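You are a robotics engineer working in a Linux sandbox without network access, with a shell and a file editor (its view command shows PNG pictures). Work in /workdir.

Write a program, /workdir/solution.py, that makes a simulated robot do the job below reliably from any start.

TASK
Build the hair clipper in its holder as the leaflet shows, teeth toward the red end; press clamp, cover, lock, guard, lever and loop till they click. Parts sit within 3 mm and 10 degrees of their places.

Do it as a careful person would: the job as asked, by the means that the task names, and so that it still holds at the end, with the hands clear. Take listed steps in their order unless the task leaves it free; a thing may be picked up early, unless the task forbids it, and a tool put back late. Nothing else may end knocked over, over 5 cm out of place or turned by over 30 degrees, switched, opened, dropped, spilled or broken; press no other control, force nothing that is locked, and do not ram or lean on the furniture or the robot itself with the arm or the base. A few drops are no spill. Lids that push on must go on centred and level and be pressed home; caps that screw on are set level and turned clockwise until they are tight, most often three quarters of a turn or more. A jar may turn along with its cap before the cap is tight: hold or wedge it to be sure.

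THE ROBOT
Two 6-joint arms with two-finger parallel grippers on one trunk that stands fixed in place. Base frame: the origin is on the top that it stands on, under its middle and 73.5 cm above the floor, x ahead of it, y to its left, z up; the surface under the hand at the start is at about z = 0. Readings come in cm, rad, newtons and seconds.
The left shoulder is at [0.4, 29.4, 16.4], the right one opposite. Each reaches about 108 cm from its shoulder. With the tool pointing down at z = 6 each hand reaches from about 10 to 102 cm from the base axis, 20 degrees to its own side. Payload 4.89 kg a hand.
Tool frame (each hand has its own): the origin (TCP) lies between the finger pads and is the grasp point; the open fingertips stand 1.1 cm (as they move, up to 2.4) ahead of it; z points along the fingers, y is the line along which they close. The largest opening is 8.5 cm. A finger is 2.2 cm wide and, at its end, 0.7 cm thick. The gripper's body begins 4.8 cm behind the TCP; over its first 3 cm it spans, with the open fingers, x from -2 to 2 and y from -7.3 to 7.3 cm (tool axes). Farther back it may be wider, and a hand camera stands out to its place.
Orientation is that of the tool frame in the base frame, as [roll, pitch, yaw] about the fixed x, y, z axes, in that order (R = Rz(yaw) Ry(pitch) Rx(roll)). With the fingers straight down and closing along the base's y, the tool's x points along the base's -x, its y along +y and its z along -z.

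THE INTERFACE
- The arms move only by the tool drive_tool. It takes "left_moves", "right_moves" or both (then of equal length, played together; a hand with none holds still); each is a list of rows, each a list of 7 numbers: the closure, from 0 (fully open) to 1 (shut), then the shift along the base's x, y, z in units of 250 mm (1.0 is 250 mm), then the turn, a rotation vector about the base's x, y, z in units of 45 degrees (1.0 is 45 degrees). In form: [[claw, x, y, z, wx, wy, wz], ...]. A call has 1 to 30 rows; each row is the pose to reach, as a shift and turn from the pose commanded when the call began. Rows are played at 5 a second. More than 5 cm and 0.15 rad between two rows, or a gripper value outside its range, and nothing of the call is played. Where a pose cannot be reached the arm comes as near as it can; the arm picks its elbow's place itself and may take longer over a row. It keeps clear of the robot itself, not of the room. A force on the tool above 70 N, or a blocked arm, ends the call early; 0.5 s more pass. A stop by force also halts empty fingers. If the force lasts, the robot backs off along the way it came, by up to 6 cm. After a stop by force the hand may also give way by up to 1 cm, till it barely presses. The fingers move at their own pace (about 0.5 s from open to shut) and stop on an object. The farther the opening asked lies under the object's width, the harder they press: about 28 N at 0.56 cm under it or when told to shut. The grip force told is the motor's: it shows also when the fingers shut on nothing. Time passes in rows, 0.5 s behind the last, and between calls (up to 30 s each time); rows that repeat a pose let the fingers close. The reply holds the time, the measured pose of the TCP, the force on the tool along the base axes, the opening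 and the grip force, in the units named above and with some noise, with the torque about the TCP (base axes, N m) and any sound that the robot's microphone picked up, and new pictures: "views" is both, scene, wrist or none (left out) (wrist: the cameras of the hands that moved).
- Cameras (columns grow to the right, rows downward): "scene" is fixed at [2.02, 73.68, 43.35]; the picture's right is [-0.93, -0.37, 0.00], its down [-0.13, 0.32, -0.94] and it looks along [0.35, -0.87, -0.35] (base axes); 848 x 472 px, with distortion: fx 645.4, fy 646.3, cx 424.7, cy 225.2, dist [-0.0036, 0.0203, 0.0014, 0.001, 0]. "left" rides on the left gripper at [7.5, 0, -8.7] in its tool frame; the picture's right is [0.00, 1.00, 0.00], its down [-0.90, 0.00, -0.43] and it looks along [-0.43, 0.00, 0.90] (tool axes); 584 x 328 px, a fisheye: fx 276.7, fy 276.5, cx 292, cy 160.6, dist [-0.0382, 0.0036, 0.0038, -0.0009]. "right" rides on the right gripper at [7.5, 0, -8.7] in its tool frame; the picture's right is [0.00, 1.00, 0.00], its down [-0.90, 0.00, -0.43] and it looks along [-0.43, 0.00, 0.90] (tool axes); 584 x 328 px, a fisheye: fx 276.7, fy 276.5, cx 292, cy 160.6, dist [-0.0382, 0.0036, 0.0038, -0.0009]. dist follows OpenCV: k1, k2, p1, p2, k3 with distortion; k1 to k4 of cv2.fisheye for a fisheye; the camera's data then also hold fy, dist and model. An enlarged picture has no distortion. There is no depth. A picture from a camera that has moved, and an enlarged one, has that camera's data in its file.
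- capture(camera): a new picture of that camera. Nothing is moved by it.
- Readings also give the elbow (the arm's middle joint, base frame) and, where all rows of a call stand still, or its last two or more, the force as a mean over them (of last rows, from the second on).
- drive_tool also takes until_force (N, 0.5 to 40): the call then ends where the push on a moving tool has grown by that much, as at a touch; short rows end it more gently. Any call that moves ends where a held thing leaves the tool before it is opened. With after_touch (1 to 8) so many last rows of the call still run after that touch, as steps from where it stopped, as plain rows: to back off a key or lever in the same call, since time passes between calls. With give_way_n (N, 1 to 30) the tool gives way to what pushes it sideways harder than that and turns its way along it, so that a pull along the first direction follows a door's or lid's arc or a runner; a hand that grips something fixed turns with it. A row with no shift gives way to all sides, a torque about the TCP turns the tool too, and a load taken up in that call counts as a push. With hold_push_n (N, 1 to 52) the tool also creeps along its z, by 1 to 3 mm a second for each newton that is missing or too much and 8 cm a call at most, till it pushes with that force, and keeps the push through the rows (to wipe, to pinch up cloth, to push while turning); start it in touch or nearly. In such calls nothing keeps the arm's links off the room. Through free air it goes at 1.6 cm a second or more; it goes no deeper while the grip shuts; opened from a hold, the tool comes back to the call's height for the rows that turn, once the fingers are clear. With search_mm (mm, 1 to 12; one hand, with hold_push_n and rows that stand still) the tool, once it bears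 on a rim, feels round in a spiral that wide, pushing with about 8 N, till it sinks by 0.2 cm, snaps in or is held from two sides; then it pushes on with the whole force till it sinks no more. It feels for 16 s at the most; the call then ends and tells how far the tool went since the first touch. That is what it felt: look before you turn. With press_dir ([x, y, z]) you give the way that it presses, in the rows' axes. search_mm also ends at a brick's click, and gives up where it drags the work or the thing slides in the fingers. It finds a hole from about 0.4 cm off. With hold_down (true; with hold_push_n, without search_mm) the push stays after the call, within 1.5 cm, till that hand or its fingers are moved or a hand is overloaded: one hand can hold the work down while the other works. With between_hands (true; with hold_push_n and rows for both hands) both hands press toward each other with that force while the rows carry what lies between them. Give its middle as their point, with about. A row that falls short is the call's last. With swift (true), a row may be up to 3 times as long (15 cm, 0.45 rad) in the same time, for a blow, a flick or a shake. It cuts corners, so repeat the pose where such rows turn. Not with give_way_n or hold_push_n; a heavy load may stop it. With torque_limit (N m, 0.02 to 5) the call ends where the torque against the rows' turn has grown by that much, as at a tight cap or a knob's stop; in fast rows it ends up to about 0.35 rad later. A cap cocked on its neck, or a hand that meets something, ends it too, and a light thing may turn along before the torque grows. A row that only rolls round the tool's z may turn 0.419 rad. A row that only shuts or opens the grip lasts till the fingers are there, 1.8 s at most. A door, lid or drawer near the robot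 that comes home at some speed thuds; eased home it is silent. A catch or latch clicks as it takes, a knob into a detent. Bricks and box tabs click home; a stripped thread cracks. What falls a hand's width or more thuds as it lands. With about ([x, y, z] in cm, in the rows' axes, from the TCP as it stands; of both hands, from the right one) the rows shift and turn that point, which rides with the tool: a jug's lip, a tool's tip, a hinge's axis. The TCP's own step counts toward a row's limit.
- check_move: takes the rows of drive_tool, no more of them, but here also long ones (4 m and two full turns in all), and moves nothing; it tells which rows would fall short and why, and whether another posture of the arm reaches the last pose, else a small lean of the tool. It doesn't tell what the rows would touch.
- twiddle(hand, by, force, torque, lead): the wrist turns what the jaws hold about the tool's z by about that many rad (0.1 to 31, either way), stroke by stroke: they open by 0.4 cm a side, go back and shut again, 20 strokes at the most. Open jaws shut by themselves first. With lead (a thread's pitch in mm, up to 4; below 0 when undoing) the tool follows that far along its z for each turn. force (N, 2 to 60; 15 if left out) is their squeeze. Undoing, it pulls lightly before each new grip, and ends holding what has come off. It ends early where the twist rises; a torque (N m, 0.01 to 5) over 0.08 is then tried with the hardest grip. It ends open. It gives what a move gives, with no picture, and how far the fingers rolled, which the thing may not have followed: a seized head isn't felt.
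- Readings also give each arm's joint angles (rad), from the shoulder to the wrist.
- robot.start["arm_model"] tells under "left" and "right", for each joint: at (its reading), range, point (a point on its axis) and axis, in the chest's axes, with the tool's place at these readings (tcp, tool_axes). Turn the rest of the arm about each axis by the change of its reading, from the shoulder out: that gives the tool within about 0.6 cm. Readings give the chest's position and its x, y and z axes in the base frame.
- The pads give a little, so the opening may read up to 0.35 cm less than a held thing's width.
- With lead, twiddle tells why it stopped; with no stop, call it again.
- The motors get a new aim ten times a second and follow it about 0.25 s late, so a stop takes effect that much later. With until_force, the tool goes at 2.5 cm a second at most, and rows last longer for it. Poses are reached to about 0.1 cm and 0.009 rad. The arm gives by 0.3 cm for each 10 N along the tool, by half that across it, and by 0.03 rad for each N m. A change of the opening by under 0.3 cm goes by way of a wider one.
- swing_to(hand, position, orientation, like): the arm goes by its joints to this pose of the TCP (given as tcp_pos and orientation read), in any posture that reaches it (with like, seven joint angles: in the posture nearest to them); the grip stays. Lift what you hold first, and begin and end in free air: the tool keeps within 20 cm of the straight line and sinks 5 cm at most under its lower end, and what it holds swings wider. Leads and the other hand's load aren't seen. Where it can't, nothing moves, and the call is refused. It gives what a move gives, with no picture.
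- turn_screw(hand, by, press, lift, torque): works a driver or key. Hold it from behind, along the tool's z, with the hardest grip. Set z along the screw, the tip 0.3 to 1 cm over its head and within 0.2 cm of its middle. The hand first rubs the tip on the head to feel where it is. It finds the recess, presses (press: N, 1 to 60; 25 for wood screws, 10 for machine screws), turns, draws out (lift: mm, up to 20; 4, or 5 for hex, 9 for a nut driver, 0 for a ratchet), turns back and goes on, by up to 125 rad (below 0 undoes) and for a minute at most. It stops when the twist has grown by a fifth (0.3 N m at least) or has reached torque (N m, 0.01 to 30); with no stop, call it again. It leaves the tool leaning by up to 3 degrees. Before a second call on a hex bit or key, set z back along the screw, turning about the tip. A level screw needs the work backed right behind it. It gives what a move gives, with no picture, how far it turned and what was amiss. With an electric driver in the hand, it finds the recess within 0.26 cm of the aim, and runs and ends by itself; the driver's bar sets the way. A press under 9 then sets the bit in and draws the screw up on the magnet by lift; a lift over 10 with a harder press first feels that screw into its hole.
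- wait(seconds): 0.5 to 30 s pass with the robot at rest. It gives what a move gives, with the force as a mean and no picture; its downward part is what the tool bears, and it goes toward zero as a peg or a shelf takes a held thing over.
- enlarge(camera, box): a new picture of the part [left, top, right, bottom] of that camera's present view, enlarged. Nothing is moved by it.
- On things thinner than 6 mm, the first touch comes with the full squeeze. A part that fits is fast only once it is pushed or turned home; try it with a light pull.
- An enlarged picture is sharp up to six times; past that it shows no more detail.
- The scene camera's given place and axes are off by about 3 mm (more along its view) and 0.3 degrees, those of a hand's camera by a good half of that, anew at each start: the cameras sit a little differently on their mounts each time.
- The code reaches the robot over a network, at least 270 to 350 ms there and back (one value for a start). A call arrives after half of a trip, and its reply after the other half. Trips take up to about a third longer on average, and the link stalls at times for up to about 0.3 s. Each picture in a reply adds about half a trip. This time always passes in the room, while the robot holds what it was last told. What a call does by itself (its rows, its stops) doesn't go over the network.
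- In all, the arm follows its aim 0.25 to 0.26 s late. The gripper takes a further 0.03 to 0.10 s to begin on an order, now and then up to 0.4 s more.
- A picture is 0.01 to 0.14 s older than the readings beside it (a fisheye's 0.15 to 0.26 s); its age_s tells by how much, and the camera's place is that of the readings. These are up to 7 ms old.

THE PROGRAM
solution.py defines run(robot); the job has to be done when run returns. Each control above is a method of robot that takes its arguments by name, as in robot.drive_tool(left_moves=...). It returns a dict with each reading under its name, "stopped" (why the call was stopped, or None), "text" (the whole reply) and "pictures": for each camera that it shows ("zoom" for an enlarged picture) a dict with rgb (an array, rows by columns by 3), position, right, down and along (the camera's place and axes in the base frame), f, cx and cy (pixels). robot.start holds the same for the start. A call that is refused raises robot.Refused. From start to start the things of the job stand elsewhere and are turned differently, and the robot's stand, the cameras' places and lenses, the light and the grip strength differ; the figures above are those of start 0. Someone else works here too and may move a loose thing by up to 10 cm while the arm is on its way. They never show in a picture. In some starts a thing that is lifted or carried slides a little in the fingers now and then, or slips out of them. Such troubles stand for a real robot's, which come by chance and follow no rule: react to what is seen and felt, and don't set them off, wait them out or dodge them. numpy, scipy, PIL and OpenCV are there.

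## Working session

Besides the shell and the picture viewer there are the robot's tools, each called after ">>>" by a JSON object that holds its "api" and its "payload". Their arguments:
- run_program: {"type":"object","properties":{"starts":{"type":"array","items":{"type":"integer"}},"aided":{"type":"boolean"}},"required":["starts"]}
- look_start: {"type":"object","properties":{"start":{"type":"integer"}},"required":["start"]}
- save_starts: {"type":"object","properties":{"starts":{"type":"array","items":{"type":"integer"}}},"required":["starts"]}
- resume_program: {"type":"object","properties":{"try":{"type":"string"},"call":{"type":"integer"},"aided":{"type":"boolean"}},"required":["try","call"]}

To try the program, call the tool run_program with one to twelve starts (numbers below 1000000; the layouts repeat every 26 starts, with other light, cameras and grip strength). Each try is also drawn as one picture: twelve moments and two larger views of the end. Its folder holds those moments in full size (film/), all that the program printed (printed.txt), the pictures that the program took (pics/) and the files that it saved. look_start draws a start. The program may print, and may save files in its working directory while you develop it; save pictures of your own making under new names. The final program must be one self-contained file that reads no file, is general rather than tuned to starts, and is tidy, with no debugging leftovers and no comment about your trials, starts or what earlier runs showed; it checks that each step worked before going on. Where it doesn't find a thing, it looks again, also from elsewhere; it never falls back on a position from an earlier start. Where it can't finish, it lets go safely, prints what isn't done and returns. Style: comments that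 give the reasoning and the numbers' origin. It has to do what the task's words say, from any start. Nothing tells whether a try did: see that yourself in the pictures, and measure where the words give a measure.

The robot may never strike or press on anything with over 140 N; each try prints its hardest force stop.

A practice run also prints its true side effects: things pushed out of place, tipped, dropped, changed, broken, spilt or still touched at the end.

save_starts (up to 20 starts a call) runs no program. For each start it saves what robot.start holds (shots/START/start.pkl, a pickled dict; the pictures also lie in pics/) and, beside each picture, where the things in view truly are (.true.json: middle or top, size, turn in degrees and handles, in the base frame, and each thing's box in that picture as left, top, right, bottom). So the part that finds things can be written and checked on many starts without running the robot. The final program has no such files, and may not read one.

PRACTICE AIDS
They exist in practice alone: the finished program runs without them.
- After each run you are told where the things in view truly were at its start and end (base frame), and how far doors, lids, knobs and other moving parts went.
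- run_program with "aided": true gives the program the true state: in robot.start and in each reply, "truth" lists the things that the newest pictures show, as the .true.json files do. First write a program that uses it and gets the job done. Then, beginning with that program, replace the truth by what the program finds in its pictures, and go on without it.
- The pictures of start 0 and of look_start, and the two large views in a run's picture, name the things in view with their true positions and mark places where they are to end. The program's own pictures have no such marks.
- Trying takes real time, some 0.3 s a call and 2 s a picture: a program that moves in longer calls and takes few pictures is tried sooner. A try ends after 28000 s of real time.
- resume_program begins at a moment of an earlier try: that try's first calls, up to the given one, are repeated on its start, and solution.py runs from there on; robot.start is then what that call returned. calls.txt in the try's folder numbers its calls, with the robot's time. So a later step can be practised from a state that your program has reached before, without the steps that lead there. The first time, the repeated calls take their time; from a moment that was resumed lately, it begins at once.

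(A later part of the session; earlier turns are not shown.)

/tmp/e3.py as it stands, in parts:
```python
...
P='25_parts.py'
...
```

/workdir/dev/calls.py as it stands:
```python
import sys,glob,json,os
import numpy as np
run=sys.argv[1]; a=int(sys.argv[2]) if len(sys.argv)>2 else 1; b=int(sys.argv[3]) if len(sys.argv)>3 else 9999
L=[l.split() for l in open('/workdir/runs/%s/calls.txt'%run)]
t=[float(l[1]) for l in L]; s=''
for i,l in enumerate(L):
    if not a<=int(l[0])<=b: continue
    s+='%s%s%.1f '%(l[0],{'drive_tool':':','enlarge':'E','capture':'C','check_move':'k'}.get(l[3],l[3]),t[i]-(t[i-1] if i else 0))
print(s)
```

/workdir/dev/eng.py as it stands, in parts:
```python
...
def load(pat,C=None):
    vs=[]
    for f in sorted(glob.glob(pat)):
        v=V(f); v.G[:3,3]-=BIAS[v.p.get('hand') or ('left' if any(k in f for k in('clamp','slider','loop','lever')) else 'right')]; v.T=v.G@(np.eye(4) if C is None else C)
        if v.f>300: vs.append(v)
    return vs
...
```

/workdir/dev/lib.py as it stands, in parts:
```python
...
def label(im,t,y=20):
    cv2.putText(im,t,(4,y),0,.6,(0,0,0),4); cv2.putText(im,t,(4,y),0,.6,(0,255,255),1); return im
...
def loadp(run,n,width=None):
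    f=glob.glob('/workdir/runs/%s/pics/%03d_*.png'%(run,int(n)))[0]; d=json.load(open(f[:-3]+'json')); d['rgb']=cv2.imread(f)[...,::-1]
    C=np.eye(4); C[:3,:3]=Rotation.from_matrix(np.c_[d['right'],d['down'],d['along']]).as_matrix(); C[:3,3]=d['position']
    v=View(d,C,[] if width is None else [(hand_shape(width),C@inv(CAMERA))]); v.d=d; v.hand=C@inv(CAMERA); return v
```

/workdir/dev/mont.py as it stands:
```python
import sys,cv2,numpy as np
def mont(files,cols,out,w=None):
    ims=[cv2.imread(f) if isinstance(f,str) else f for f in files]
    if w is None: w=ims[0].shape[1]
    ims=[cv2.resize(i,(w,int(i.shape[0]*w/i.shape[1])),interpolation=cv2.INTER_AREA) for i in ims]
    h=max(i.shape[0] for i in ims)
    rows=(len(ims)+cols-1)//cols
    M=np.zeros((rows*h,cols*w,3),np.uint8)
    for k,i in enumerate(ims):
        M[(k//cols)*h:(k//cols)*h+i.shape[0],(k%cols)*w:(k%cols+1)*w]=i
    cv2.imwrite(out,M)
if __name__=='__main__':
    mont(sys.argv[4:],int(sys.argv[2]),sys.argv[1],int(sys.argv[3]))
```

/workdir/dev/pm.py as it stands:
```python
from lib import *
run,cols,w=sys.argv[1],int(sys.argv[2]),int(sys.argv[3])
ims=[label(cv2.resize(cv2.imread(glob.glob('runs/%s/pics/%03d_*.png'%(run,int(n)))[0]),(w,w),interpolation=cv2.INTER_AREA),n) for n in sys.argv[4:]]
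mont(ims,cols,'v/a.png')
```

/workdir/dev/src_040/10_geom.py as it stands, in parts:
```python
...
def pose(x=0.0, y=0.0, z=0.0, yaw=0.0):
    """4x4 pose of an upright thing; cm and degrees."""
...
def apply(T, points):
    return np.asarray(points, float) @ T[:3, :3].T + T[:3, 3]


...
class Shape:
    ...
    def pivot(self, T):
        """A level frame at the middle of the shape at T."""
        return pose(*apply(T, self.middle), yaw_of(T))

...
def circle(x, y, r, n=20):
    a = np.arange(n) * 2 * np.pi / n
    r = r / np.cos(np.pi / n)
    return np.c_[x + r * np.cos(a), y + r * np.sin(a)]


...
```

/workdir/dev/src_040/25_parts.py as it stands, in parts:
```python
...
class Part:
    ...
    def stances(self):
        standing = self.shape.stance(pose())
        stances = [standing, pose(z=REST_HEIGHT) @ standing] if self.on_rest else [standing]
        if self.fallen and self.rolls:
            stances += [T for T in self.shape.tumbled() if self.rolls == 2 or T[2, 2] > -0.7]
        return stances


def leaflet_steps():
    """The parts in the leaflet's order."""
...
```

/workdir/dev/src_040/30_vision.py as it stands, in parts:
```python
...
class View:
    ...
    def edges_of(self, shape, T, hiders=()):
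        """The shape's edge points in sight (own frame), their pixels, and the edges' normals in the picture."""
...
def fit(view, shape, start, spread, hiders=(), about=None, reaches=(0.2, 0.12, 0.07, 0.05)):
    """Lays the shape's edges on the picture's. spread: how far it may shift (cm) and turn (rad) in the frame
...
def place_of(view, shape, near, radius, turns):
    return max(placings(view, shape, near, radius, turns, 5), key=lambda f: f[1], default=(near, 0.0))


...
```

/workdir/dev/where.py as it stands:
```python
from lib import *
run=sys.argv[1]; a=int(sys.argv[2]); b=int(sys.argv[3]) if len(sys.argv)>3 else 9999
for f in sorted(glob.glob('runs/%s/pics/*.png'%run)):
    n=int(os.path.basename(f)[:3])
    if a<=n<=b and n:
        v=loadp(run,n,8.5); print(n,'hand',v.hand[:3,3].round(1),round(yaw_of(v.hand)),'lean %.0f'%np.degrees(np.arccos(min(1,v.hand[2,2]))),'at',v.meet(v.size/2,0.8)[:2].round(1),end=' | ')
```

```bash
cd /workdir && cat src/60_holds.py
```

```text
# ---------------------------------------------------------------- choosing a hold

SPARE_OPENING = 1.2     # the fingers come down this much wider than the part
LOOK_HEIGHT = 10.0      # over the grip: from there the camera has the part near the middle of its picture
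LEANS = (-30, 60)       # how far the hand can lean at the table, toward its camera and away from it
FINGER_WIDTH = 2.2


def fingertips(hand, width):
    """The two ends of the line on which the fingertips end."""
    return apply(hand, [(x, 0, -tip_depth(width)) for x in (-FINGER_WIDTH / 2, FINGER_WIDTH / 2)])


def can_lean(hand):
    """Whether a hand at the table can stand like this, give or take the stance of a part that lies on a bevel."""
    lean = np.degrees(np.arctan2(-hand[2, 0], hand[2, 2]))
    return abs(hand[2, 1]) < 0.3 and LEANS[0] - 8 < lean < LEANS[1] + 8


class Hold:
    """A way to take a part. turn: by how much it is taken as turned, where that looks the same. lean: of the hand
    against the part's own z. skew: of the fingers against the part's sides; they square it as they close. Only
    the part's own grip with no lean or skew is direct: with any other the part is first moved to a better spot,
    and stood upright on the way."""

    def __init__(self, part, arm, turn, crosswise, flip, lean, skew):
        self.part, self.arm, self.turn = part, arm, pose(yaw=turn)
        tips, self.width = part.cross if crosswise else part.grip
        # The hand leans about the part's middle, so that the pads cover it from any side.
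        middle = pose(*tips[:2, 3], part.shape.middle[2], yaw_of(tips) + flip + skew)
        self.tips = middle @ pitch(lean) @ pose(z=tips[2, 3] - middle[2, 3])
        self.narrowest = self.width
        self.widest = (self.width + FINGER_WIDTH * np.sin(np.radians(abs(skew)))) / np.cos(np.radians(skew))
        self.opening = self.widest + SPARE_OPENING
        self.key = (arm.name, crosswise, (turn + flip + skew) % 360, lean)
        self.direct = not (crosswise or lean or skew)
        # Unflipped, the camera looks from the tail, with most of the shell in sight.
        self.cost = int(flip > 0) if self.direct else \
            20 + crosswise + abs(lean) / 5 + abs(lean - np.clip(lean, *LEANS)) + abs(skew) / 2
        self.held = self.imprint = None     # once taken: the part's pose in the hand, and how it looks there
        self.slack = 0                      # by how much it may hang higher than that
        self.misses = self.snaps_before = 0

    def hand(self, place):
        """The hand for the part at place. The fingertips may brush the table (3 N), or they ride up over a plate."""
        hand = place @ self.turn @ self.tips @ pose(z=tip_depth(self.width))
        return pose(z=max(0, -0.12 - fingertips(hand, self.width)[:, 2].min())) @ hand

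    def approach(self, place):
        """The hand's way in: where it looks from, where it looks again, just over the part, and at it."""
        hand = self.hand(place)
        top = apply(place, self.part.shape.hull)[:, 2].max()
        above = pose(z=top + 0.3 - fingertips(hand, self.width)[:, 2].min()) @ hand
        return hand @ pose(z=LOOK_HEIGHT), above @ pose(z=1.2), above, hand

    def trouble(self, hand, room, boxes):
        """What counts against this hand pose, from 0 up; infinite where it can't be. boxes: what stands around."""
        if not can_lean(hand):
            return np.inf
        way = [hand @ pose(z=z) for z in (0, 5, LOOK_HEIGHT)]
        to_room, to_robot = np.min([room.clearance(self.arm, T, self.opening) for T in way], axis=0)
        # The robot's balls are up to 3 cm too large, and it tells itself what it can't reach: worth asking, at last.
        if to_room < 0 or to_robot < -3:
            return np.inf
        balls = np.vstack([self.arm.balls(T, self.opening)[:-4] for T in way])
        crowded = min((gap_to_box(balls, *box) for box in boxes), default=1.0)
        return 2 * max(0, 2 - min(to_room, to_robot)) + 25 * (to_robot < 0) + 60 * max(0, 0.3 - crowded)

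    def trouble_at(self, place, room, boxes, seat):
        """The same for taking the part from its place, and to its seat."""
        trouble = self.trouble(self.hand(place), room, boxes)
        if self.direct and trouble < np.inf:
            at_seat = room.clearance(self.arm, self.hand(seat @ inv(self.turn)), self.opening).min()
            trouble += 2 * max(0, 2 - at_seat) if at_seat > 0 else np.inf
        return trouble

    def setting_down(self, leans):
        """The hand that has the held part on the table, as near to upright as these leans allow, and the stance
        that the part then takes. From up to 30 degrees off, it tips onto its foot by itself."""
        stance, upright_at = self.part.shape.stance, np.degrees(np.arctan2(-self.held[0, 2], self.held[2, 2]))
        wanted = (wrap(upright_at + turn) for turn in (0, 90, -90, 180))
        resting_at = next((lean for lean in wanted if leans[0] - 31 < lean < leans[1] + 31), upright_at)
        hand = stance(pitch(np.clip(resting_at, *leans)) @ self.held) @ inv(self.held)
        hand = pose(z=max(0, -fingertips(hand, self.width)[:, 2].min())) @ hand
        return hand, stance(pitch(resting_at) @ self.held)


def on_the_rest(part, place):
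    return part.on_rest and upright(place) and place[2, 3] > REST_HEIGHT / 2


def holds_of(part, arms):
    return [Hold(part, arm, 360 * k // part.fold, crosswise, flip, lean, skew)
            for arm in arms for k in range(part.fold) for crosswise in (False, True) for flip in (0, 180)
            for lean in range(-165, 181, 15) for skew in (0, 22, -22)]


def best_hold(holds, place, room, boxes, seat, arm_at_work):
    best, least = None, np.inf
    for hold in sorted(holds, key=lambda hold: hold.cost + 2 * (hold.arm is not arm_at_work)):
        cost = hold.cost + 2 * (hold.arm is not arm_at_work)
        if cost < least:
            cost += hold.trouble_at(place, room, boxes, seat)
            if cost < least:
                best, least = hold, cost
    return best
```

```bash
cd /workdir && python3 dev/pm.py 040_start154 4 390 514 517 526 535 538 557 561 566 588 591 596 618; python3 dev/calls.py 040_start154 455 490; grep -n "def lever_shape" -A22 src/20_models.py; grep -n "def tumbled" -B22 -A22 src/10_geom.py
```

```text
455:3.8 456:2.2 457:3.6 458:1.6 459:4.3 460:4.7 461E0.3 462:3.5 463E0.4 464k0.5 465:3.9 466E0.3 467k1.0 468:4.1 469E0.3 470:1.5 471:1.0 472:1.5 473:1.0 474:1.1 475:1.0 476:1.0 477:1.4 478E0.4 479:2.3 480k0.4 481:3.3 482:3.9 483:1.5 484:2.0 485k0.4 486:4.7 487E0.3 488:4.4 489E0.4 490:5.3 
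168:def lever_shape():
169-    s = Shape(0.1)
170-    s.rod(0, 0, 0.596, 0, 0.86, 0.09)
171-    s.hole(0, 0, 0.235, 0.86)
172-    s.hole(0, 0, 0.235, 0, DOWN)
173-    s.box(-3.3, -0.4, -0.39, 0.195, 0, 0.84, 0.1)
174-    s.box(-3.4, -2.71, -0.77, 0.2, 0, 1.05, 0.15)
175-    return s.finish()
176-
177-
178-def loop_shape():
179-    s = Shape(0.1)
180-    for x, outside, inside in ((0, 0.585, 0.234), (-1.435, 0.99, 0.64)):
181-        s.rod(x, 0, outside, 0, 0.89, 0.08)
182-        s.hole(x, 0, inside, 0.89)
183-        s.hole(x, 0, inside, 0, DOWN)
184-    return s.finish()
185-
186-
128-        E = np.array(self.edges)
129-        count = np.maximum(1, np.round(np.linalg.norm(E[:, 3:6] - E[:, :3], axis=1) / E[:, 14])).astype(int)
130-        E, share = np.repeat(E, count, axis=0), np.concatenate([(np.arange(n) + 0.5) / n for n in count])
131-        self.points = E[:, :3] + (E[:, 3:6] - E[:, :3]) * share[:, None]
132-        self.tangents = unit(E[:, 3:6] - E[:, :3])
133-        self.n1, self.n2, self.radius, self.kind = E[:, 6:9], E[:, 9:12], E[:, 12], E[:, 13]
134-        self.hull = np.vstack(self.corners)
135-        self.middle = (self.hull.min(0) + self.hull.max(0)) / 2
136-        self.reach = np.linalg.norm(self.hull - self.middle, axis=1).max()
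137-        cells = (np.array(list(np.ndindex(11, 11, 5))) - [5, 5, 2]) / [11, 11, 5]
138-        grid = self.middle + np.ptp(self.hull, axis=0) * cells
139-        self.inner = grid[np.any([(grid @ normals.T < offsets).all(1) for normals, offsets in self.solids], axis=0)]
140-        return self
141-
142-    def pivot(self, T):
143-        """A level frame at the middle of the shape at T."""
144-        return pose(*apply(T, self.middle), yaw_of(T))
145-
146-    def stance(self, T):
147-        """T shifted to stand on the table with its middle over the origin."""
148-        return pose(*-apply(T, self.middle)[:2], -apply(T, self.hull)[:, 2].min()) @ T
149-
150:    def tumbled(self):
151-        """Its stances on a side, on an end and upside down: on faces of its hull that have its weight over them."""
152-        centre, faces = self.inner.mean(0), ConvexHull(self.hull).equations
153-        heights = -faces @ np.r_[centre, 1]
154-        feet = centre + heights[:, None] * faces[:, :3]
155-        stable = (np.c_[feet, np.ones(len(feet))] @ faces.T < 1e-3).all(1)
156-        for down in [(0, 0, 1), (0, 1, 0), (0, -1, 0), (1, 0, 0), (-1, 0, 0)]:
157-            k = np.argmax(stable * (faces[:, :3] @ down))
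158-            # Nothing comes to rest with its weight three times as high as it need be.
159-            if faces[k, :3] @ down > 0.8 and (down[2] or heights[k] < 3 * heights.min()):
160-                axis = unit(np.cross(faces[k, :3], [1e-6, 0, -1]))
161-                yield self.stance(twist(np.r_[0, 0, 0, axis * np.arccos(np.clip(-faces[k, 2], -1, 1))]))
162-
163-    def hides(self, points, eye):
164-        """Which points (own frame) have one of the solids between them and the eye."""
165-        ray = eye - points
166-        start = points + 0.03 * unit(ray)
167-        hidden = np.zeros(len(points), bool)
168-        for normals, offsets in self.solids:
169-            room, speed = offsets - start @ normals.T, ray @ normals.T
170-            t = room / np.where(np.abs(speed) < 1e-9, 1e-9, speed)
171-            enter = np.where(speed <= -1e-9, t, 0).max(1)
172-            leave = np.where(speed > -1e-9, t, 1).min(1)
```

View /workdir/v/a.png

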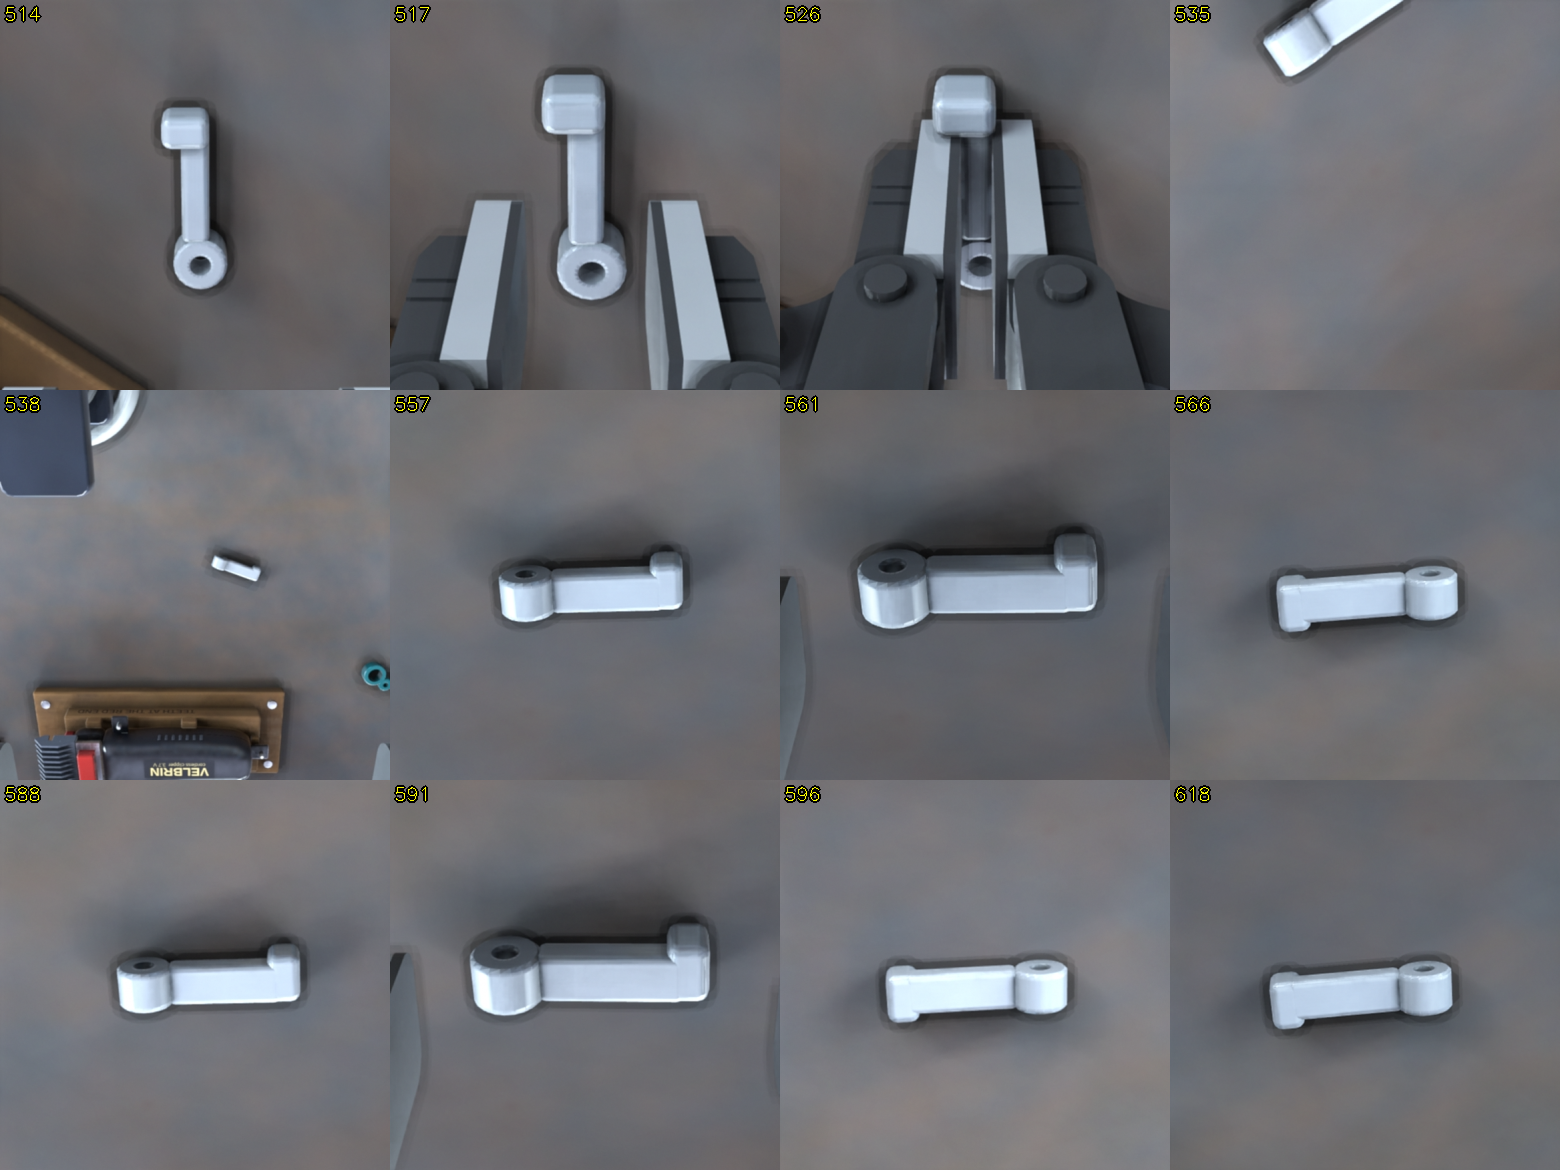

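```bash
cd /workdir && cat dev/lib.py | head -60; cat > dev/t65.py <<'EOF'
from lib import *
run='040_start154'; P={p.name:p for p in leaflet_steps()}; p=P['lever']; p.fallen=True; ims=[]
for S in p.stances(): print(S[:3,2].round(2),S[:3,0].round(2))
for n,w in ((557,7),(561,5.2),(566,7),(588,7),(591,5.2),(596,7)):
    v=loadp(run,n,w); out=[]
    for S in p.stances():
        T,q=place_of(v,p.shape,pose(14.1,12.3)@S,1.5,np.arange(0,360,4.0)); out.append((q,T))
    q,T=max(out,key=lambda f:f[0]); U,q2=fit(v,p.shape,T,[.2,.2,.1,.1,.1,.05],about=p.shape.pivot(T))
    print(n,[round(o[0],2) for o in out],'free %.2f'%q2,U[:3,2].round(2),U[:3,0].round(2),apply(U,p.shape.middle).round(2))
    im=v.rgb[...,::-1].copy()
    for x in v.edges_of(p.shape,T)[1]: cv2.circle(im,tuple(int(a) for a in x),1,(0,0,255),-1)
    ims.append(label(cv2.resize(im,(520,520)),str(n)))
mont(ims,3,'v/a.png')
EOF
python3 dev/t65.py; cp v/a.png v/b.png; python3 dev/pm.py 040_start155 4 390 452 460 465 478 489 491 495 510 513 521 534 548
```

```text
import glob,pickle,json,sys,time,os
sys.path.insert(0,'/workdir/dev')
from mont import mont
for _f in sorted(glob.glob('/workdir/src/*.py')): exec(compile(open(_f).read(),_f,'exec'))
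np.set_printoptions(precision=3,suppress=True,linewidth=200)
def draw(v,items,scale=1,hiders=(),col=(255,0,255),im=None):
    if im is None: im=cv2.resize(v.rgb[...,::-1],None,fx=scale,fy=scale,interpolation=cv2.INTER_CUBIC)
    for m,T in items:
        _,uv,_=v.edges_of(m,T,hiders)
        for p in uv[v.inside(uv)]: cv2.circle(im,tuple(np.round(((p+.5)*scale-.5)*16).astype(int).tolist()),14,col,-1,cv2.LINE_AA,4)
    return im
def label(im,t,y=20):
    cv2.putText(im,t,(4,y),0,.6,(0,0,0),4); cv2.putText(im,t,(4,y),0,.6,(0,255,255),1); return im
def loadv(f):
    d=pickle.load(open(f,'rb')); d['rgb']=cv2.imdecode(d['png'],1); v=View(d,d['camera'],[(hand_shape(d['width']),d['hand'])] if 'hand' in d else []); v.d=d; v.name=f; return v
def loadp(run,n,width=None):
    f=glob.glob('/workdir/runs/%s/pics/%03d_*.png'%(run,int(n)))[0]; d=json.load(open(f[:-3]+'json')); d['rgb']=cv2.imread(f)[...,::-1]
    C=np.eye(4); C[:3,:3]=Rotation.from_matrix(np.c_[d['right'],d['down'],d['along']]).as_matrix(); C[:3,3]=d['position']
    v=View(d,C,[] if width is None else [(hand_shape(width),C@inv(CAMERA))]); v.d=d; v.hand=C@inv(CAMERA); return v
[0. 0. 1.] [1. 0. 0.]
[ 0.06  0.   -1.  ] [-1.    0.   -0.06]
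[-0.12  0.99  0.  ] [0.99 0.12 0.12]
[ 0.06 -1.    0.  ] [ 1.    0.06 -0.06]
557 [0.45, 0.34, 0.49, 0.69] free 0.69 [-0.94  0.33 -0.02] [-0.33 -0.94 -0.07] [14.22 12.11  0.6 ]
561 [0.39, 0.35, 0.49, 0.73] free 0.70 [-0.94  0.34 -0.02] [-0.33 -0.94 -0.06] [14.19 12.14  0.58]
566 [0.34, 0.36, 0.49, 0.56] free 0.58 [-0.94  0.32  0.07] [-0.32 -0.95 -0.03] [14.01 12.    0.58]
588 [0.45, 0.31, 0.52, 0.67] free 0.69 [-0.94  0.34 -0.02] [-0.34 -0.94 -0.04] [14.11 12.22  0.6 ]
591 [0.39, 0.38, 0.49, 0.72] free 0.70 [-0.94  0.34 -0.02] [-0.34 -0.94 -0.05] [14.05 12.32  0.63]
596 [0.32, 0.34, 0.47, 0.5] free 0.50 [-0.94  0.32  0.07] [-0.32 -0.95 -0.02] [14.21 12.36  0.61]
```

View /workdir/v/b.png

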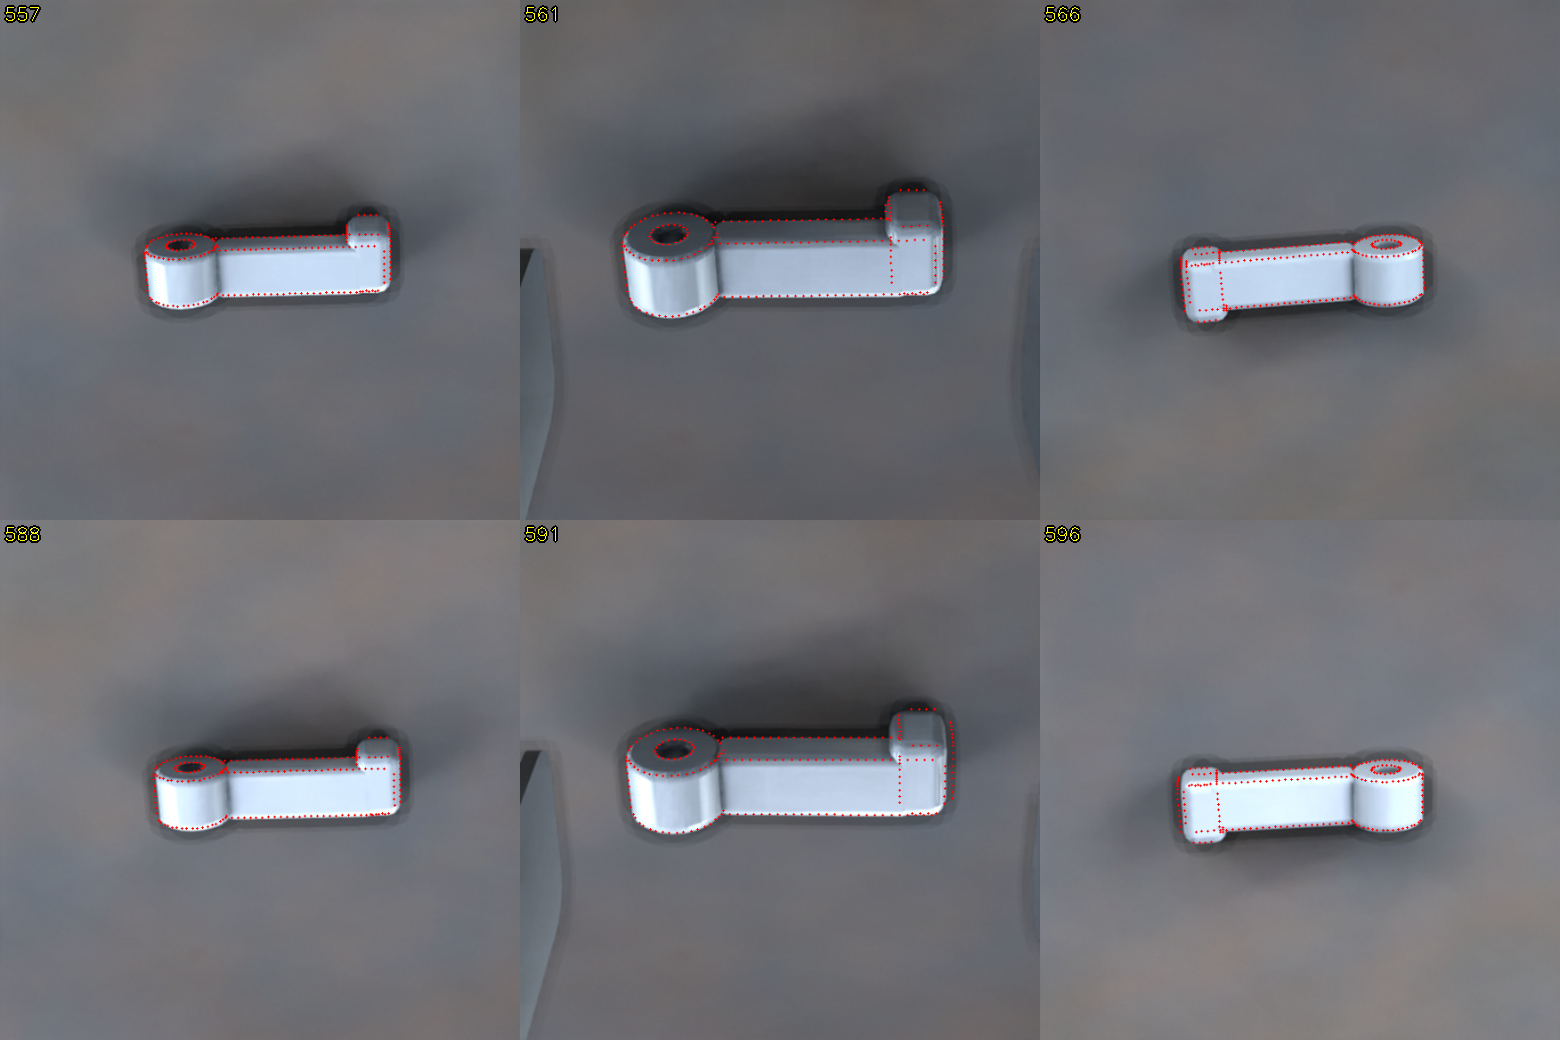

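View /workdir/v/a.png

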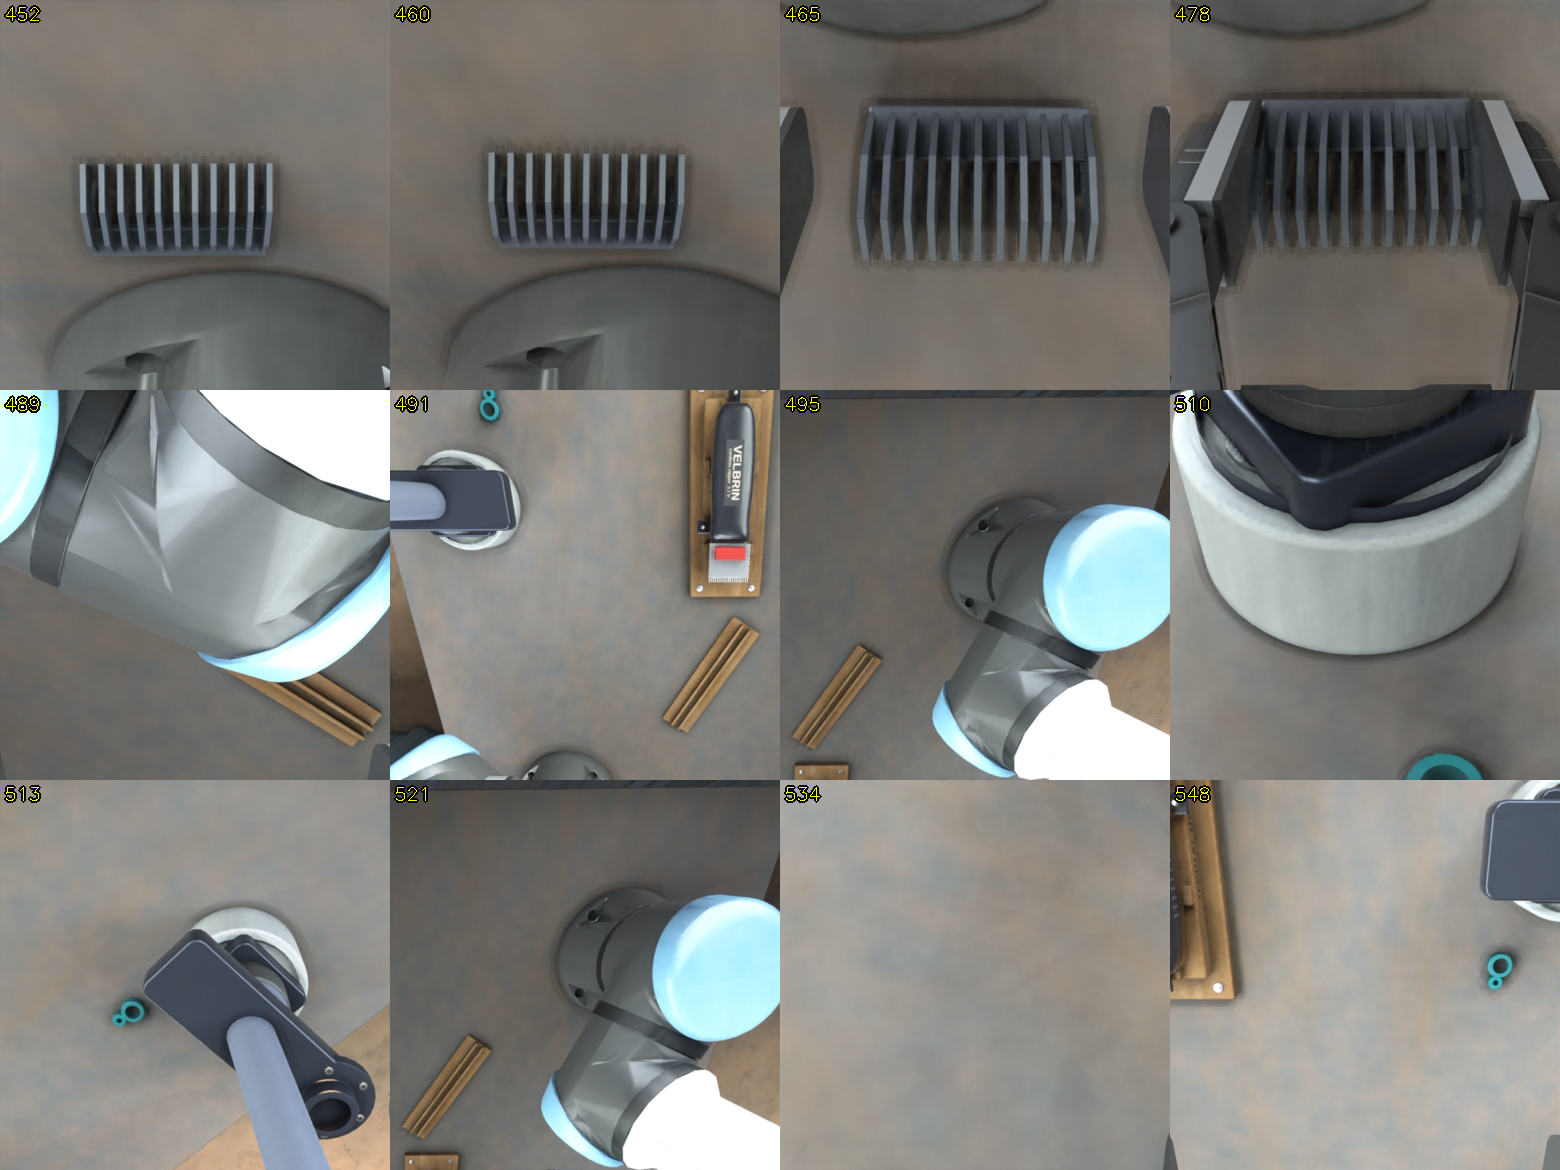

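```bash
cd /workdir && python3 dev/calls.py 040_start155 398 445; ls runs/040_start155/film; python3 - <<'EOF'
import pickle,glob
for s in (25,0,24,21,4,7):
    for f in glob.glob('/workdir/shots/%d/start.pkl'%s):
        d=pickle.load(open(f,'rb')); print(s,[d['arm_model'][a]['point'][0] for a in ('left','right')],d.get('chest position'))
EOF
```

```text
398:1.3 399:4.8 400E0.4 401:3.5 402E0.4 403k0.7 404:7.0 405:2.1 406E0.4 407k2.4 408:26.2 409:17.5 410:3.6 411k0.6 412:6.1 413E0.4 414k2.7 415k0.8 416:7.4 417:9.2 418E0.4 419:1.4 420:1.1 421:1.1 422:1.1 423:1.2 424:1.0 425:1.2 426:1.0 427:1.2 428:2.0 429:1.2 430:2.0 431E0.4 432:2.4 433k0.5 434:2.9 435:5.7 436:4.1 437E0.4 438:3.6 439E0.4 440:7.5 441E0.3 442:7.1 443E0.4 444E3.9 445:8.6 
00_0s.png
01_69s.png
02_93s.png
03_163s.png
04_241s.png
05_306s.png
06_424s.png
07_530s.png
08_731s.png
09_1014s.png
10_1135s.png
11_1262s.png
25 [[6.0, 42.0, 0.0], [6.0, -42.0, 0.0]] [-0.01, -0.01, 16.41]
0 [[6.0, 42.0, 0.0], [6.0, -42.0, 0.0]] [0.03, -0.01, 16.41]
24 [[6.0, 42.0, 0.0], [6.0, -42.0, 0.0]] [-0.01, -0.01, 16.42]
4 [[6.0, 42.0, 0.0], [6.0, -42.0, 0.0]] [-0.0, -0.01, 16.39]
7 [[6.0, 42.0, 0.0], [6.0, -42.0, 0.0]] [0.0, 0.01, 16.41]
```

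View /workdir/runs/040_start155/film.png

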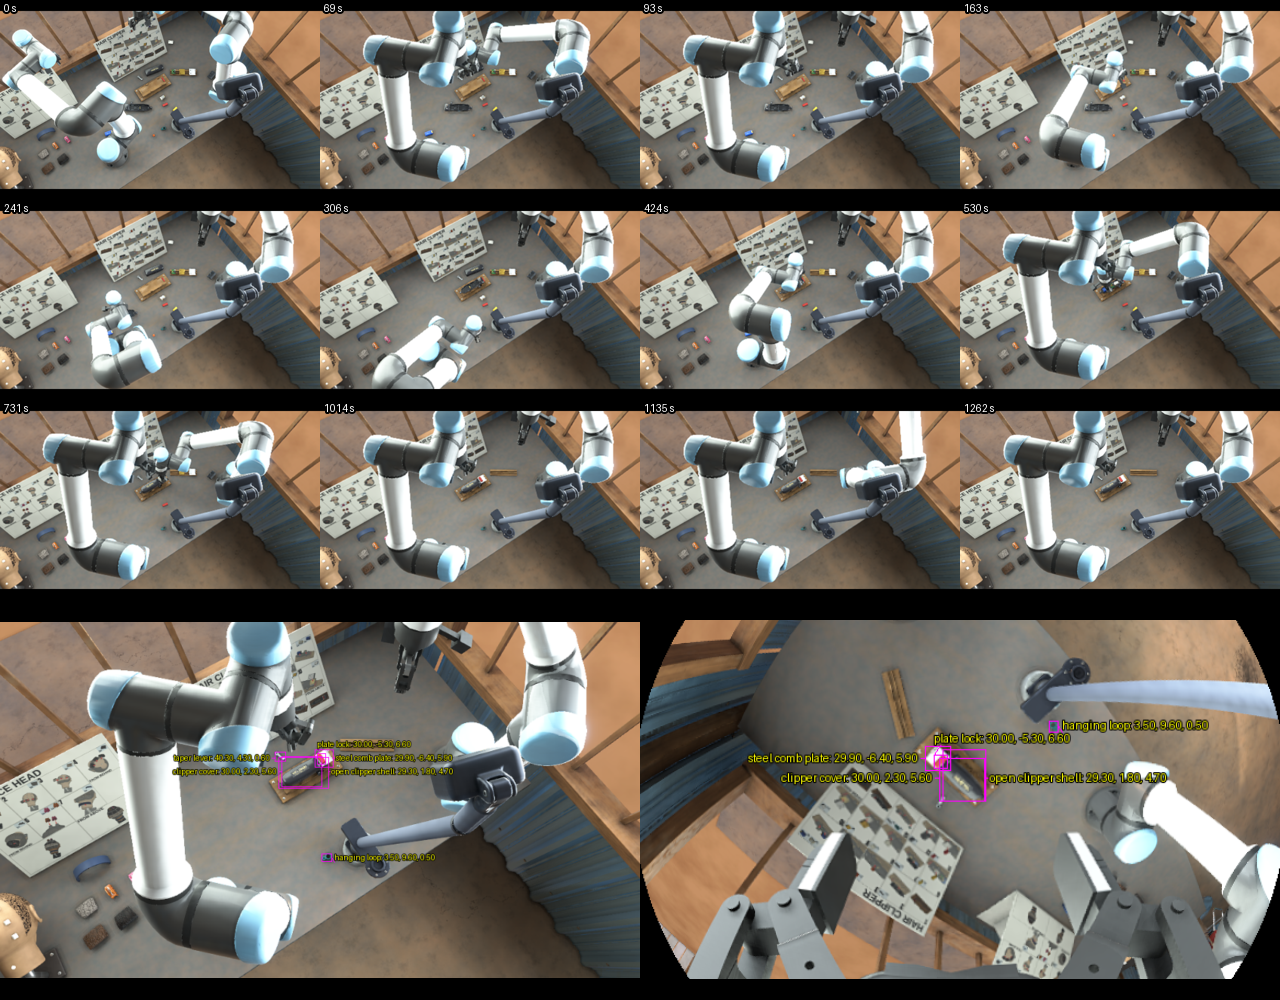

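```bash
cd /workdir && python3 dev/calls.py 040_start160 40; echo; python3 dev/where.py 040_start160 55 | sed 's/ lean 0//g; s/hand //g; s/  */ /g' | cut -c1-7000
```

```text
40E0.3 41:3.5 42E0.3 43k0.6 44:5.9 45E0.3 46k6.5 47:3.3 48E0.3 49:1.5 50:1.0 51:1.1 52:1.0 53:2.6 54:2.1 55E0.3 56:6.1 57E0.3 58:1.9 59:1.0 60:1.0 61:1.0 62:1.0 63:2.7 64:1.2 65:1.0 66:1.0 67:1.0 68:1.0 69:1.1 70:1.0 71:1.0 72:2.3 73:5.6 74:1.4 75:1.2 76:1.2 77E0.3 78:6.1 79E0.4 80:3.4 81E0.3 82:4.6 83k0.5 84:7.5 85:2.1 86E0.3 87k1.2 88:6.5 89E0.4 90:1.4 91:1.1 92:1.6 93:1.4 94E0.3 95:7.2 96:6.8 97E0.3 98:2.0 99:1.0 100:1.7 101:1.2 102:1.9 103:7.8 104:1.4 105:1.2 106:1.7 107E0.3 108:5.5 109E0.4 110:3.4 111E0.3 112k0.6 113:4.0 114E0.4 115k1.2 116:4.1 117E0.4 118:1.4 119:1.0 120:1.4 121:1.0 122:1.9 123E0.4 124:4.0 125E0.3 126:2.0 127:1.1 128:2.8 129:1.4 130:1.3 131:1.2 132E0.3 133:5.4 134E0.3 135:3.4 136E0.3 137k0.6 138:3.2 139E0.3 140k1.0 141:4.1 142E0.3 143:1.4 144:1.0 145:1.0 146:1.4 147:1.0 148:1.1 149:1.9 150E0.3 151:5.6 152E0.3 153:1.9 154:1.0 155:2.7 156:1.4 157:1.2 158:1.2 159E0.3 160:5.4 161E0.3 162:3.4 163E0.3 164k0.6 165:4.2 166E0.3 167k0.9 168:4.1 169E0.3 170:1.4 171:1.0 172:1.1 173:1.4 174:2.0 175E0.3 176:7.0 177:1.6 178E0.4 179:1.8 180:2.0 181:1.2 182:1.0 183:2.0 184:4.1 185:1.4 186:1.3 187:1.7 188E0.3 189:5.4 190E0.3 191:3.5 192E0.3 193k0.6 194:5.9 195E0.3 196k1.0 197:7.1 198:3.2 199E0.3 200:1.5 201:1.0 202:1.4 203:1.9 204E0.3 205:4.1 206E0.3 207:2.0 208:1.0 209:3.3 210:1.5 211:1.2 212:1.2 213:4.7 214E0.3 215:3.5 216E0.3 217k0.5 218:4.5 219E0.3 220k1.6 221:7.0 222:3.2 223E0.3 224:1.5 225:1.0 226:1.8 227:1.9 228E0.3 229:7.3 230:2.6 231E0.3 232:2.1 233:1.0 234:1.0 235:1.0 236:1.1 237:1.0 238:1.0 239:1.0 240:3.0 241:1.8 242:1.3 243:1.2 244:4.7 245E0.3 246:3.4 247E0.4 248k0.5 249:7.2 250:1.0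 251E0.3 252k1.1 253:4.2 254E0.3 255:1.4 256:1.0 257:1.5 258:1.0 259:1.0 260:1.9 261E0.3 262:7.2 263:4.4 264E0.3 265:2.3 266:1.0 267:1.0 268:1.0 269:1.1 270:1.0 271:1.0 272:1.0 273:1.0 274:4.2 275:1.2 276:1.2 277:1.2 278E0.4 279:5.6 280E0.3 281:3.5 282E0.3 283k0.6 284:4.0 285E0.4 286k1.2 287:3.8 288E0.3 289:1.4 290:1.1 291:1.2 292:1.0 293:1.0 294:1.1 295:1.0 296:1.9 297E0.3 298:3.8 299E0.4 300:2.1 301:1.0 302:1.0 303:1.1 304:1.0 305:1.0 306:1.0 307:1.0 308:1.0 309:3.1 310:1.8 311:1.2 312:1.3 313E0.3 314:5.6 315E0.3 316:3.5 317E0.3 318k0.6 319:4.3 320E0.3 321k1.6 322:4.2 323E0.3 324:1.4 325:1.0 326:1.2 327:2.0 328E0.3 329:2.8 330:3.9 331E0.3 332:3.4 333E0.3 334:4.7 335E0.4 336k1.3 337:3.8 338E0.4 339k1.9 340:7.5 341E0.3 342:1.4 343:1.2 344:1.1 345:1.9 346E0.3 347:2.2 348k0.5 349:3.2 350:4.1 351:1.4 352:2.0 353k0.4 354:4.7 355E0.4 356k1.6 357:4.3 358E0.3 359:1.4 360:1.3 361:1.9 362E0.3 363:4.7 364E0.3 365:2.1 366:1.1 367:1.0 368:1.0 369:2.7 370:1.5 371:1.2 372:1.2 373E0.3 374:5.7 375E0.3 376:3.5 377E0.3 378k0.6 379:4.1 380E0.3 381k1.2 382:4.1 383E0.3 384:1.4 385:1.0 386:1.1 387:1.4 388:1.0 389:1.9 390E0.3 391:5.7 392E0.3 393:2.1 394:1.0 395:1.1 396:1.0 397:1.0 398:1.0 399:1.1 400:1.0 401:1.0 402:2.4 403:1.5 404:1.2 405:1.2 406:4.7 407E0.4 408:3.4 409E0.3 410:4.5 411k0.6 412:7.1 413:3.4 414E0.4 415k2.6 416:3.8 417E0.3 418:1.5 419:1.0 420:1.0 421:1.0 422:1.8 423:1.0 424:1.1 425:1.0 426:1.0 427:1.9 428E0.4 429:7.1 430:1.6 431E0.3 432:1.8 433:1.0 434:1.0 435:1.1 436:1.0 437:1.0 438:1.0 439:2.1 440:1.2 441:1.0 442:2.2 443:6.8 444:1.4 445:1.3 446:1.2 447:3.0 448:3.6 449:2.2 450:3.8 451:1.7 452:4.2 453:4.6 454E0.4 455:3.4 456E0.3 457k0.6 458:7.1 459:1.2 460E0.3 461k1.1 462:4.1 463E0.3 464:1.4 465:1.0 466:1.0 467:1.1 468:1.0 469:1.4 470:1.0 471:1.0 472:1.1 473:1.9 474E0.3 475:7.1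 476:1.8 477E0.3 478:2.1 479:3.4 480:2.3 481:1.4 482:1.2 483:1.2 484:3.3 485E0.3 486:3.5 487E0.3 488k0.6 489:3.4 490E0.3 491k1.2 492:4.1 493E0.3 494:1.4 495:1.0 496:1.4 497:1.1 498:1.4 499E0.3 500:6.5 501E0.3 502:2.2 503:1.0 504:2.9 505:1.2 506:3.6 507:2.5 508:1.4 509:1.2 510:1.8 511:5.8 

57 [32. 13.7 33.9] 0 at [31.6 -6.7] | 59 [ 32.1 -12.5 34.1] 0 at [31.7 6.4] | 63 [52.7 33.4 12.7] -130 at [51.6 34.7] | 67 [53.2 33.2 7.4] -130 at [52.9 34.7] | 74 [53.3 33.1 2.7] -130 at [53. 35.5] | 77 [35. 0.6 8. ] -90 at [32.6 -2.5] | 99 [35.1 0.8 10.2] -90 at [33.4 0.2] | 101 [32. 13.6 34. ] 0 at [31.5 -6.6] | 104 [ 32.1 -12.4 34. ] 0 at [31.8 6.4] | 110 [17.6 31. 13. ] 146 at [18.6 30.5] | 113 [18.1 29.7 5.7] -127 at [18.5 30.5] | 119 [18.2 29.7 3.2] -126 at [18.5 30.4] | 122 [35.1 0.4 8.2] -90 at [35. -1.6] | 134 [35.3 0.1 11. ] -89 lean 2 at [35. 0.] | 136 [ 32.1 -12.7 34. ] 0 at [31.5 7.5] | 138 [32.1 13.3 34.1] 0 at [31.3 -6.8] | 142 [ 26.5 -14.1 14.2] -63 at [ 26. -13.6] | 145 [ 26.4 -14.3 6.4] -63 at [ 26.1 -14.1] | 151 [ 26.4 -14.3 4.2] -63 at [ 26.3 -14.4] | 154 [35.2 0.3 9.5] -90 at [34.9 -2.4] | 161 [35.4 0.3 11.7] -90 at [34.9 -0.6] | 163 [ 32.1 -12.5 34. ] 0 at [31.5 7.5] | 166 [32.2 13.6 34. ] 0 at [31.3 -7. ] | 169 [23.3 9.3 13.3] 7 at [23.2 9.1] | 172 [23.2 9.2 5.6] 6 at [23.4 8.9] | 180 [23.2 9. 3.5] 6 at [23.6 8.8] | 183 [35.3 -2.1 8.9] -90 at [35. -5.4] | 190 [35.3 -2.2 11.3] -90 at [35.1 -3.8] | 192 [ 32.2 -12.6 34.1] 0 at [31.4 7.5] | 194 [32. 13.5 34.1] 0 at [31.2 -6.7] | 198 [32.6 25.1 13.4] 76 at [32.5 24.5] | 201 [32.2 25.3 5.8] 76 at [32.1 25. ] | 207 [32.2 25.4 3.6] 76 at [32.4 25.3] | 210 [35.3 5. 9.3] -90 at [35.1 2.3] | 221 [35.2 4.8 11.3] -90 at [35.1 4. ] | 223 [ 32.3 -12.6 34. ] 0 at [31.5 7.4] | 226 [32. 13.4 33.9] 0 at [31.4 -6.8] | 229 [26.9 -2.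 13.2] 130 at [27.1 -2.1] | 233 [26.7 -2.1 5.6] -50 at [26.5 -2.1] | 239 [26.8 -2.2 3.2] -50 at [26.7 -2.3] | 241 [35.3 -2.3 9.8] -90 at [35. -5.8] | 249 [ 32.3 -12.5 34. ] 0 at [31.5 7.3] | 251 [32.1 13.5 34. ] 0 at [31.3 -6.9] | 255 [ 41.3 -26.6 12.6] -71 at [ 40.8 -25.8] | 259 [ 41.6 -26.4 5.6] 109 at [ 41.8 -26.1] | 264 [ 41.6 -26.4 2.4] 110 at [ 42.3 -27.7] | 268 [35.2 2. 9.5] -90 at [34.9 -2.9] | 282 [ 32.3 -12.5 34.1] 0 at [31.4 7.4] | 284 [32.1 13.4 34. ] 0 at [31.4 -6.9] | 289 [12.7 19.7 12.7] 173 at [13.1 19.7] | 292 [12.3 20. 4.7] 173 at [12.5 19.9] | 299 [12.2 19.8 2.5] 173 at [12.4 19.9] | 302 [35.2 -5.9 10.5] -90 lean 1 at [ 35. -10.] | 317 [35.2 -5.7 11.6] -90 at [35.1 -7.7] | 319 [ 32.2 -12.5 34. ] 0 at [31.6 7.2] | 321 [32.1 13.5 34. ] 0 at [31.2 -6.8] | 324 [ 28.6 -18.7 12.3] -63 at [ 28.3 -18.6] | 328 [ 28.5 -18.3 5.5] -63 at [ 28.7 -19.2] | 337 [ 28.5 -18.4 3.4] -63 at [ 28.9 -19.5] | 339 [35.2 -5.8 10. ] -90 at [ 35. -11.] | 353 [35. -6. 12.1] -90 lean 1 at [35. -8.7] | 356 [ 32.2 -12.6 33.9] 0 at [31.5 7.3] | 358 [32. 13.5 33.9] 0 at [31.1 -7. ] | 361 [ 31.5 -24.2 13.5] -63 at [ 31.7 -24.6] | 364 [ 31.5 -24.3 5.2] -63 at [ 32. -25.4] | 369 [ 31.6 -24.4 3.5] -63 at [ 32.1 -25.7] | 372 [ 32.2 -12.5 34.2] 0 at [31.5 7.3] | 374 [32. 13.4 34.1] 1 at [31.3 -6.8] | 377 [ 26.7 -19.8 34. ] 0 at [ 30.8 -20. ] | 380 [ 27.6 -26.8 13.4] -59 at [ 27.7 -27. ] | 383 [ 28. -27.3 4.1] 30 at [ 27.8 -27.6] | 388 [ 28. -27.2 2.3] 30 at [ 28. -27.4] | 398 [ 32. -32.7 12.1] -60 at [ 31.7 -32.6] | 401 [ 32.1 -32.9 3.9] -59 at [ 32. -32.9] | 405 [ 32. -32.9 2.2] -59 at [ 32.1 -33.2] | 407 [35.3 -6.2 10.2] -90 at [ 35. -11.2] | 416 [35.1 -6.4 12.4] -91 at [35. -8.8] | 418 [ 32.2 -12.6 33.9] 0 at [31.5 7.5] | 420 [32.2 13.4 34. ] 0 at [31.3 -6.7] | 424 [ 40. -15.7 12.6] 2 at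 [ 39.3 -15.7] | 427 [ 40.2 -15.6 4.8] 3 lean 1 at [ 39.5 -15.7] | 434 [ 40. -15.5 2.6] 3 at [ 39.6 -15.7] | 436 [35.2 -5.7 10.6] -90 at [ 34.9 -10. ] | 451 [ 32.3 -12.6 34.1] 0 at [31.4 7.4] | 454 [32.1 13.4 34. ] 0 at [31.4 -6.8] | 459 [ 17.4 -23.8 12.1] 76 at [ 17.8 -23.3] | 462 [ 17.9 -23.8 5.3] 76 at [ 18.3 -23.2] | 473 [ 17.9 -23.9 2.2] 76 at [ 18.5 -22.9] | 477 [35. -7.3 9.7] -91 at [ 34.4 -13.6] | 501 [31.9 13.6 34. ] 0 at [31.5 -6.6] | 503 [ 32.1 -12.5 34. ] 0 at [31.8 6.4] | 507 [38.5 22.8 12.3] -179 at [38. 23.1] | 510 [39. 22.5 4.7] -179 at [38.3 22.8] | 521 [38.9 22.5 2.6] -180 at [38.3 22.8] | 524 [31.2 -1.2 11.8] -1 at [36.7 -1.8] | 533 [32. 13.6 33.9] 0 at [31.7 -6.6] | 535 [ 32.1 -12.5 34.1] 0 at [31.9 6.5] | 538 [44.9 -6. 12.6] -31 at [44.3 -5.9] | 541 [44.8 -6.1 4.8] -31 at [44.1 -6. ] | 547 [44.8 -6.1 2.6] -31 at [44. -5.9] | 549 [35.1 11.2 11.7] 90 at [35.6 14.5] | 
```

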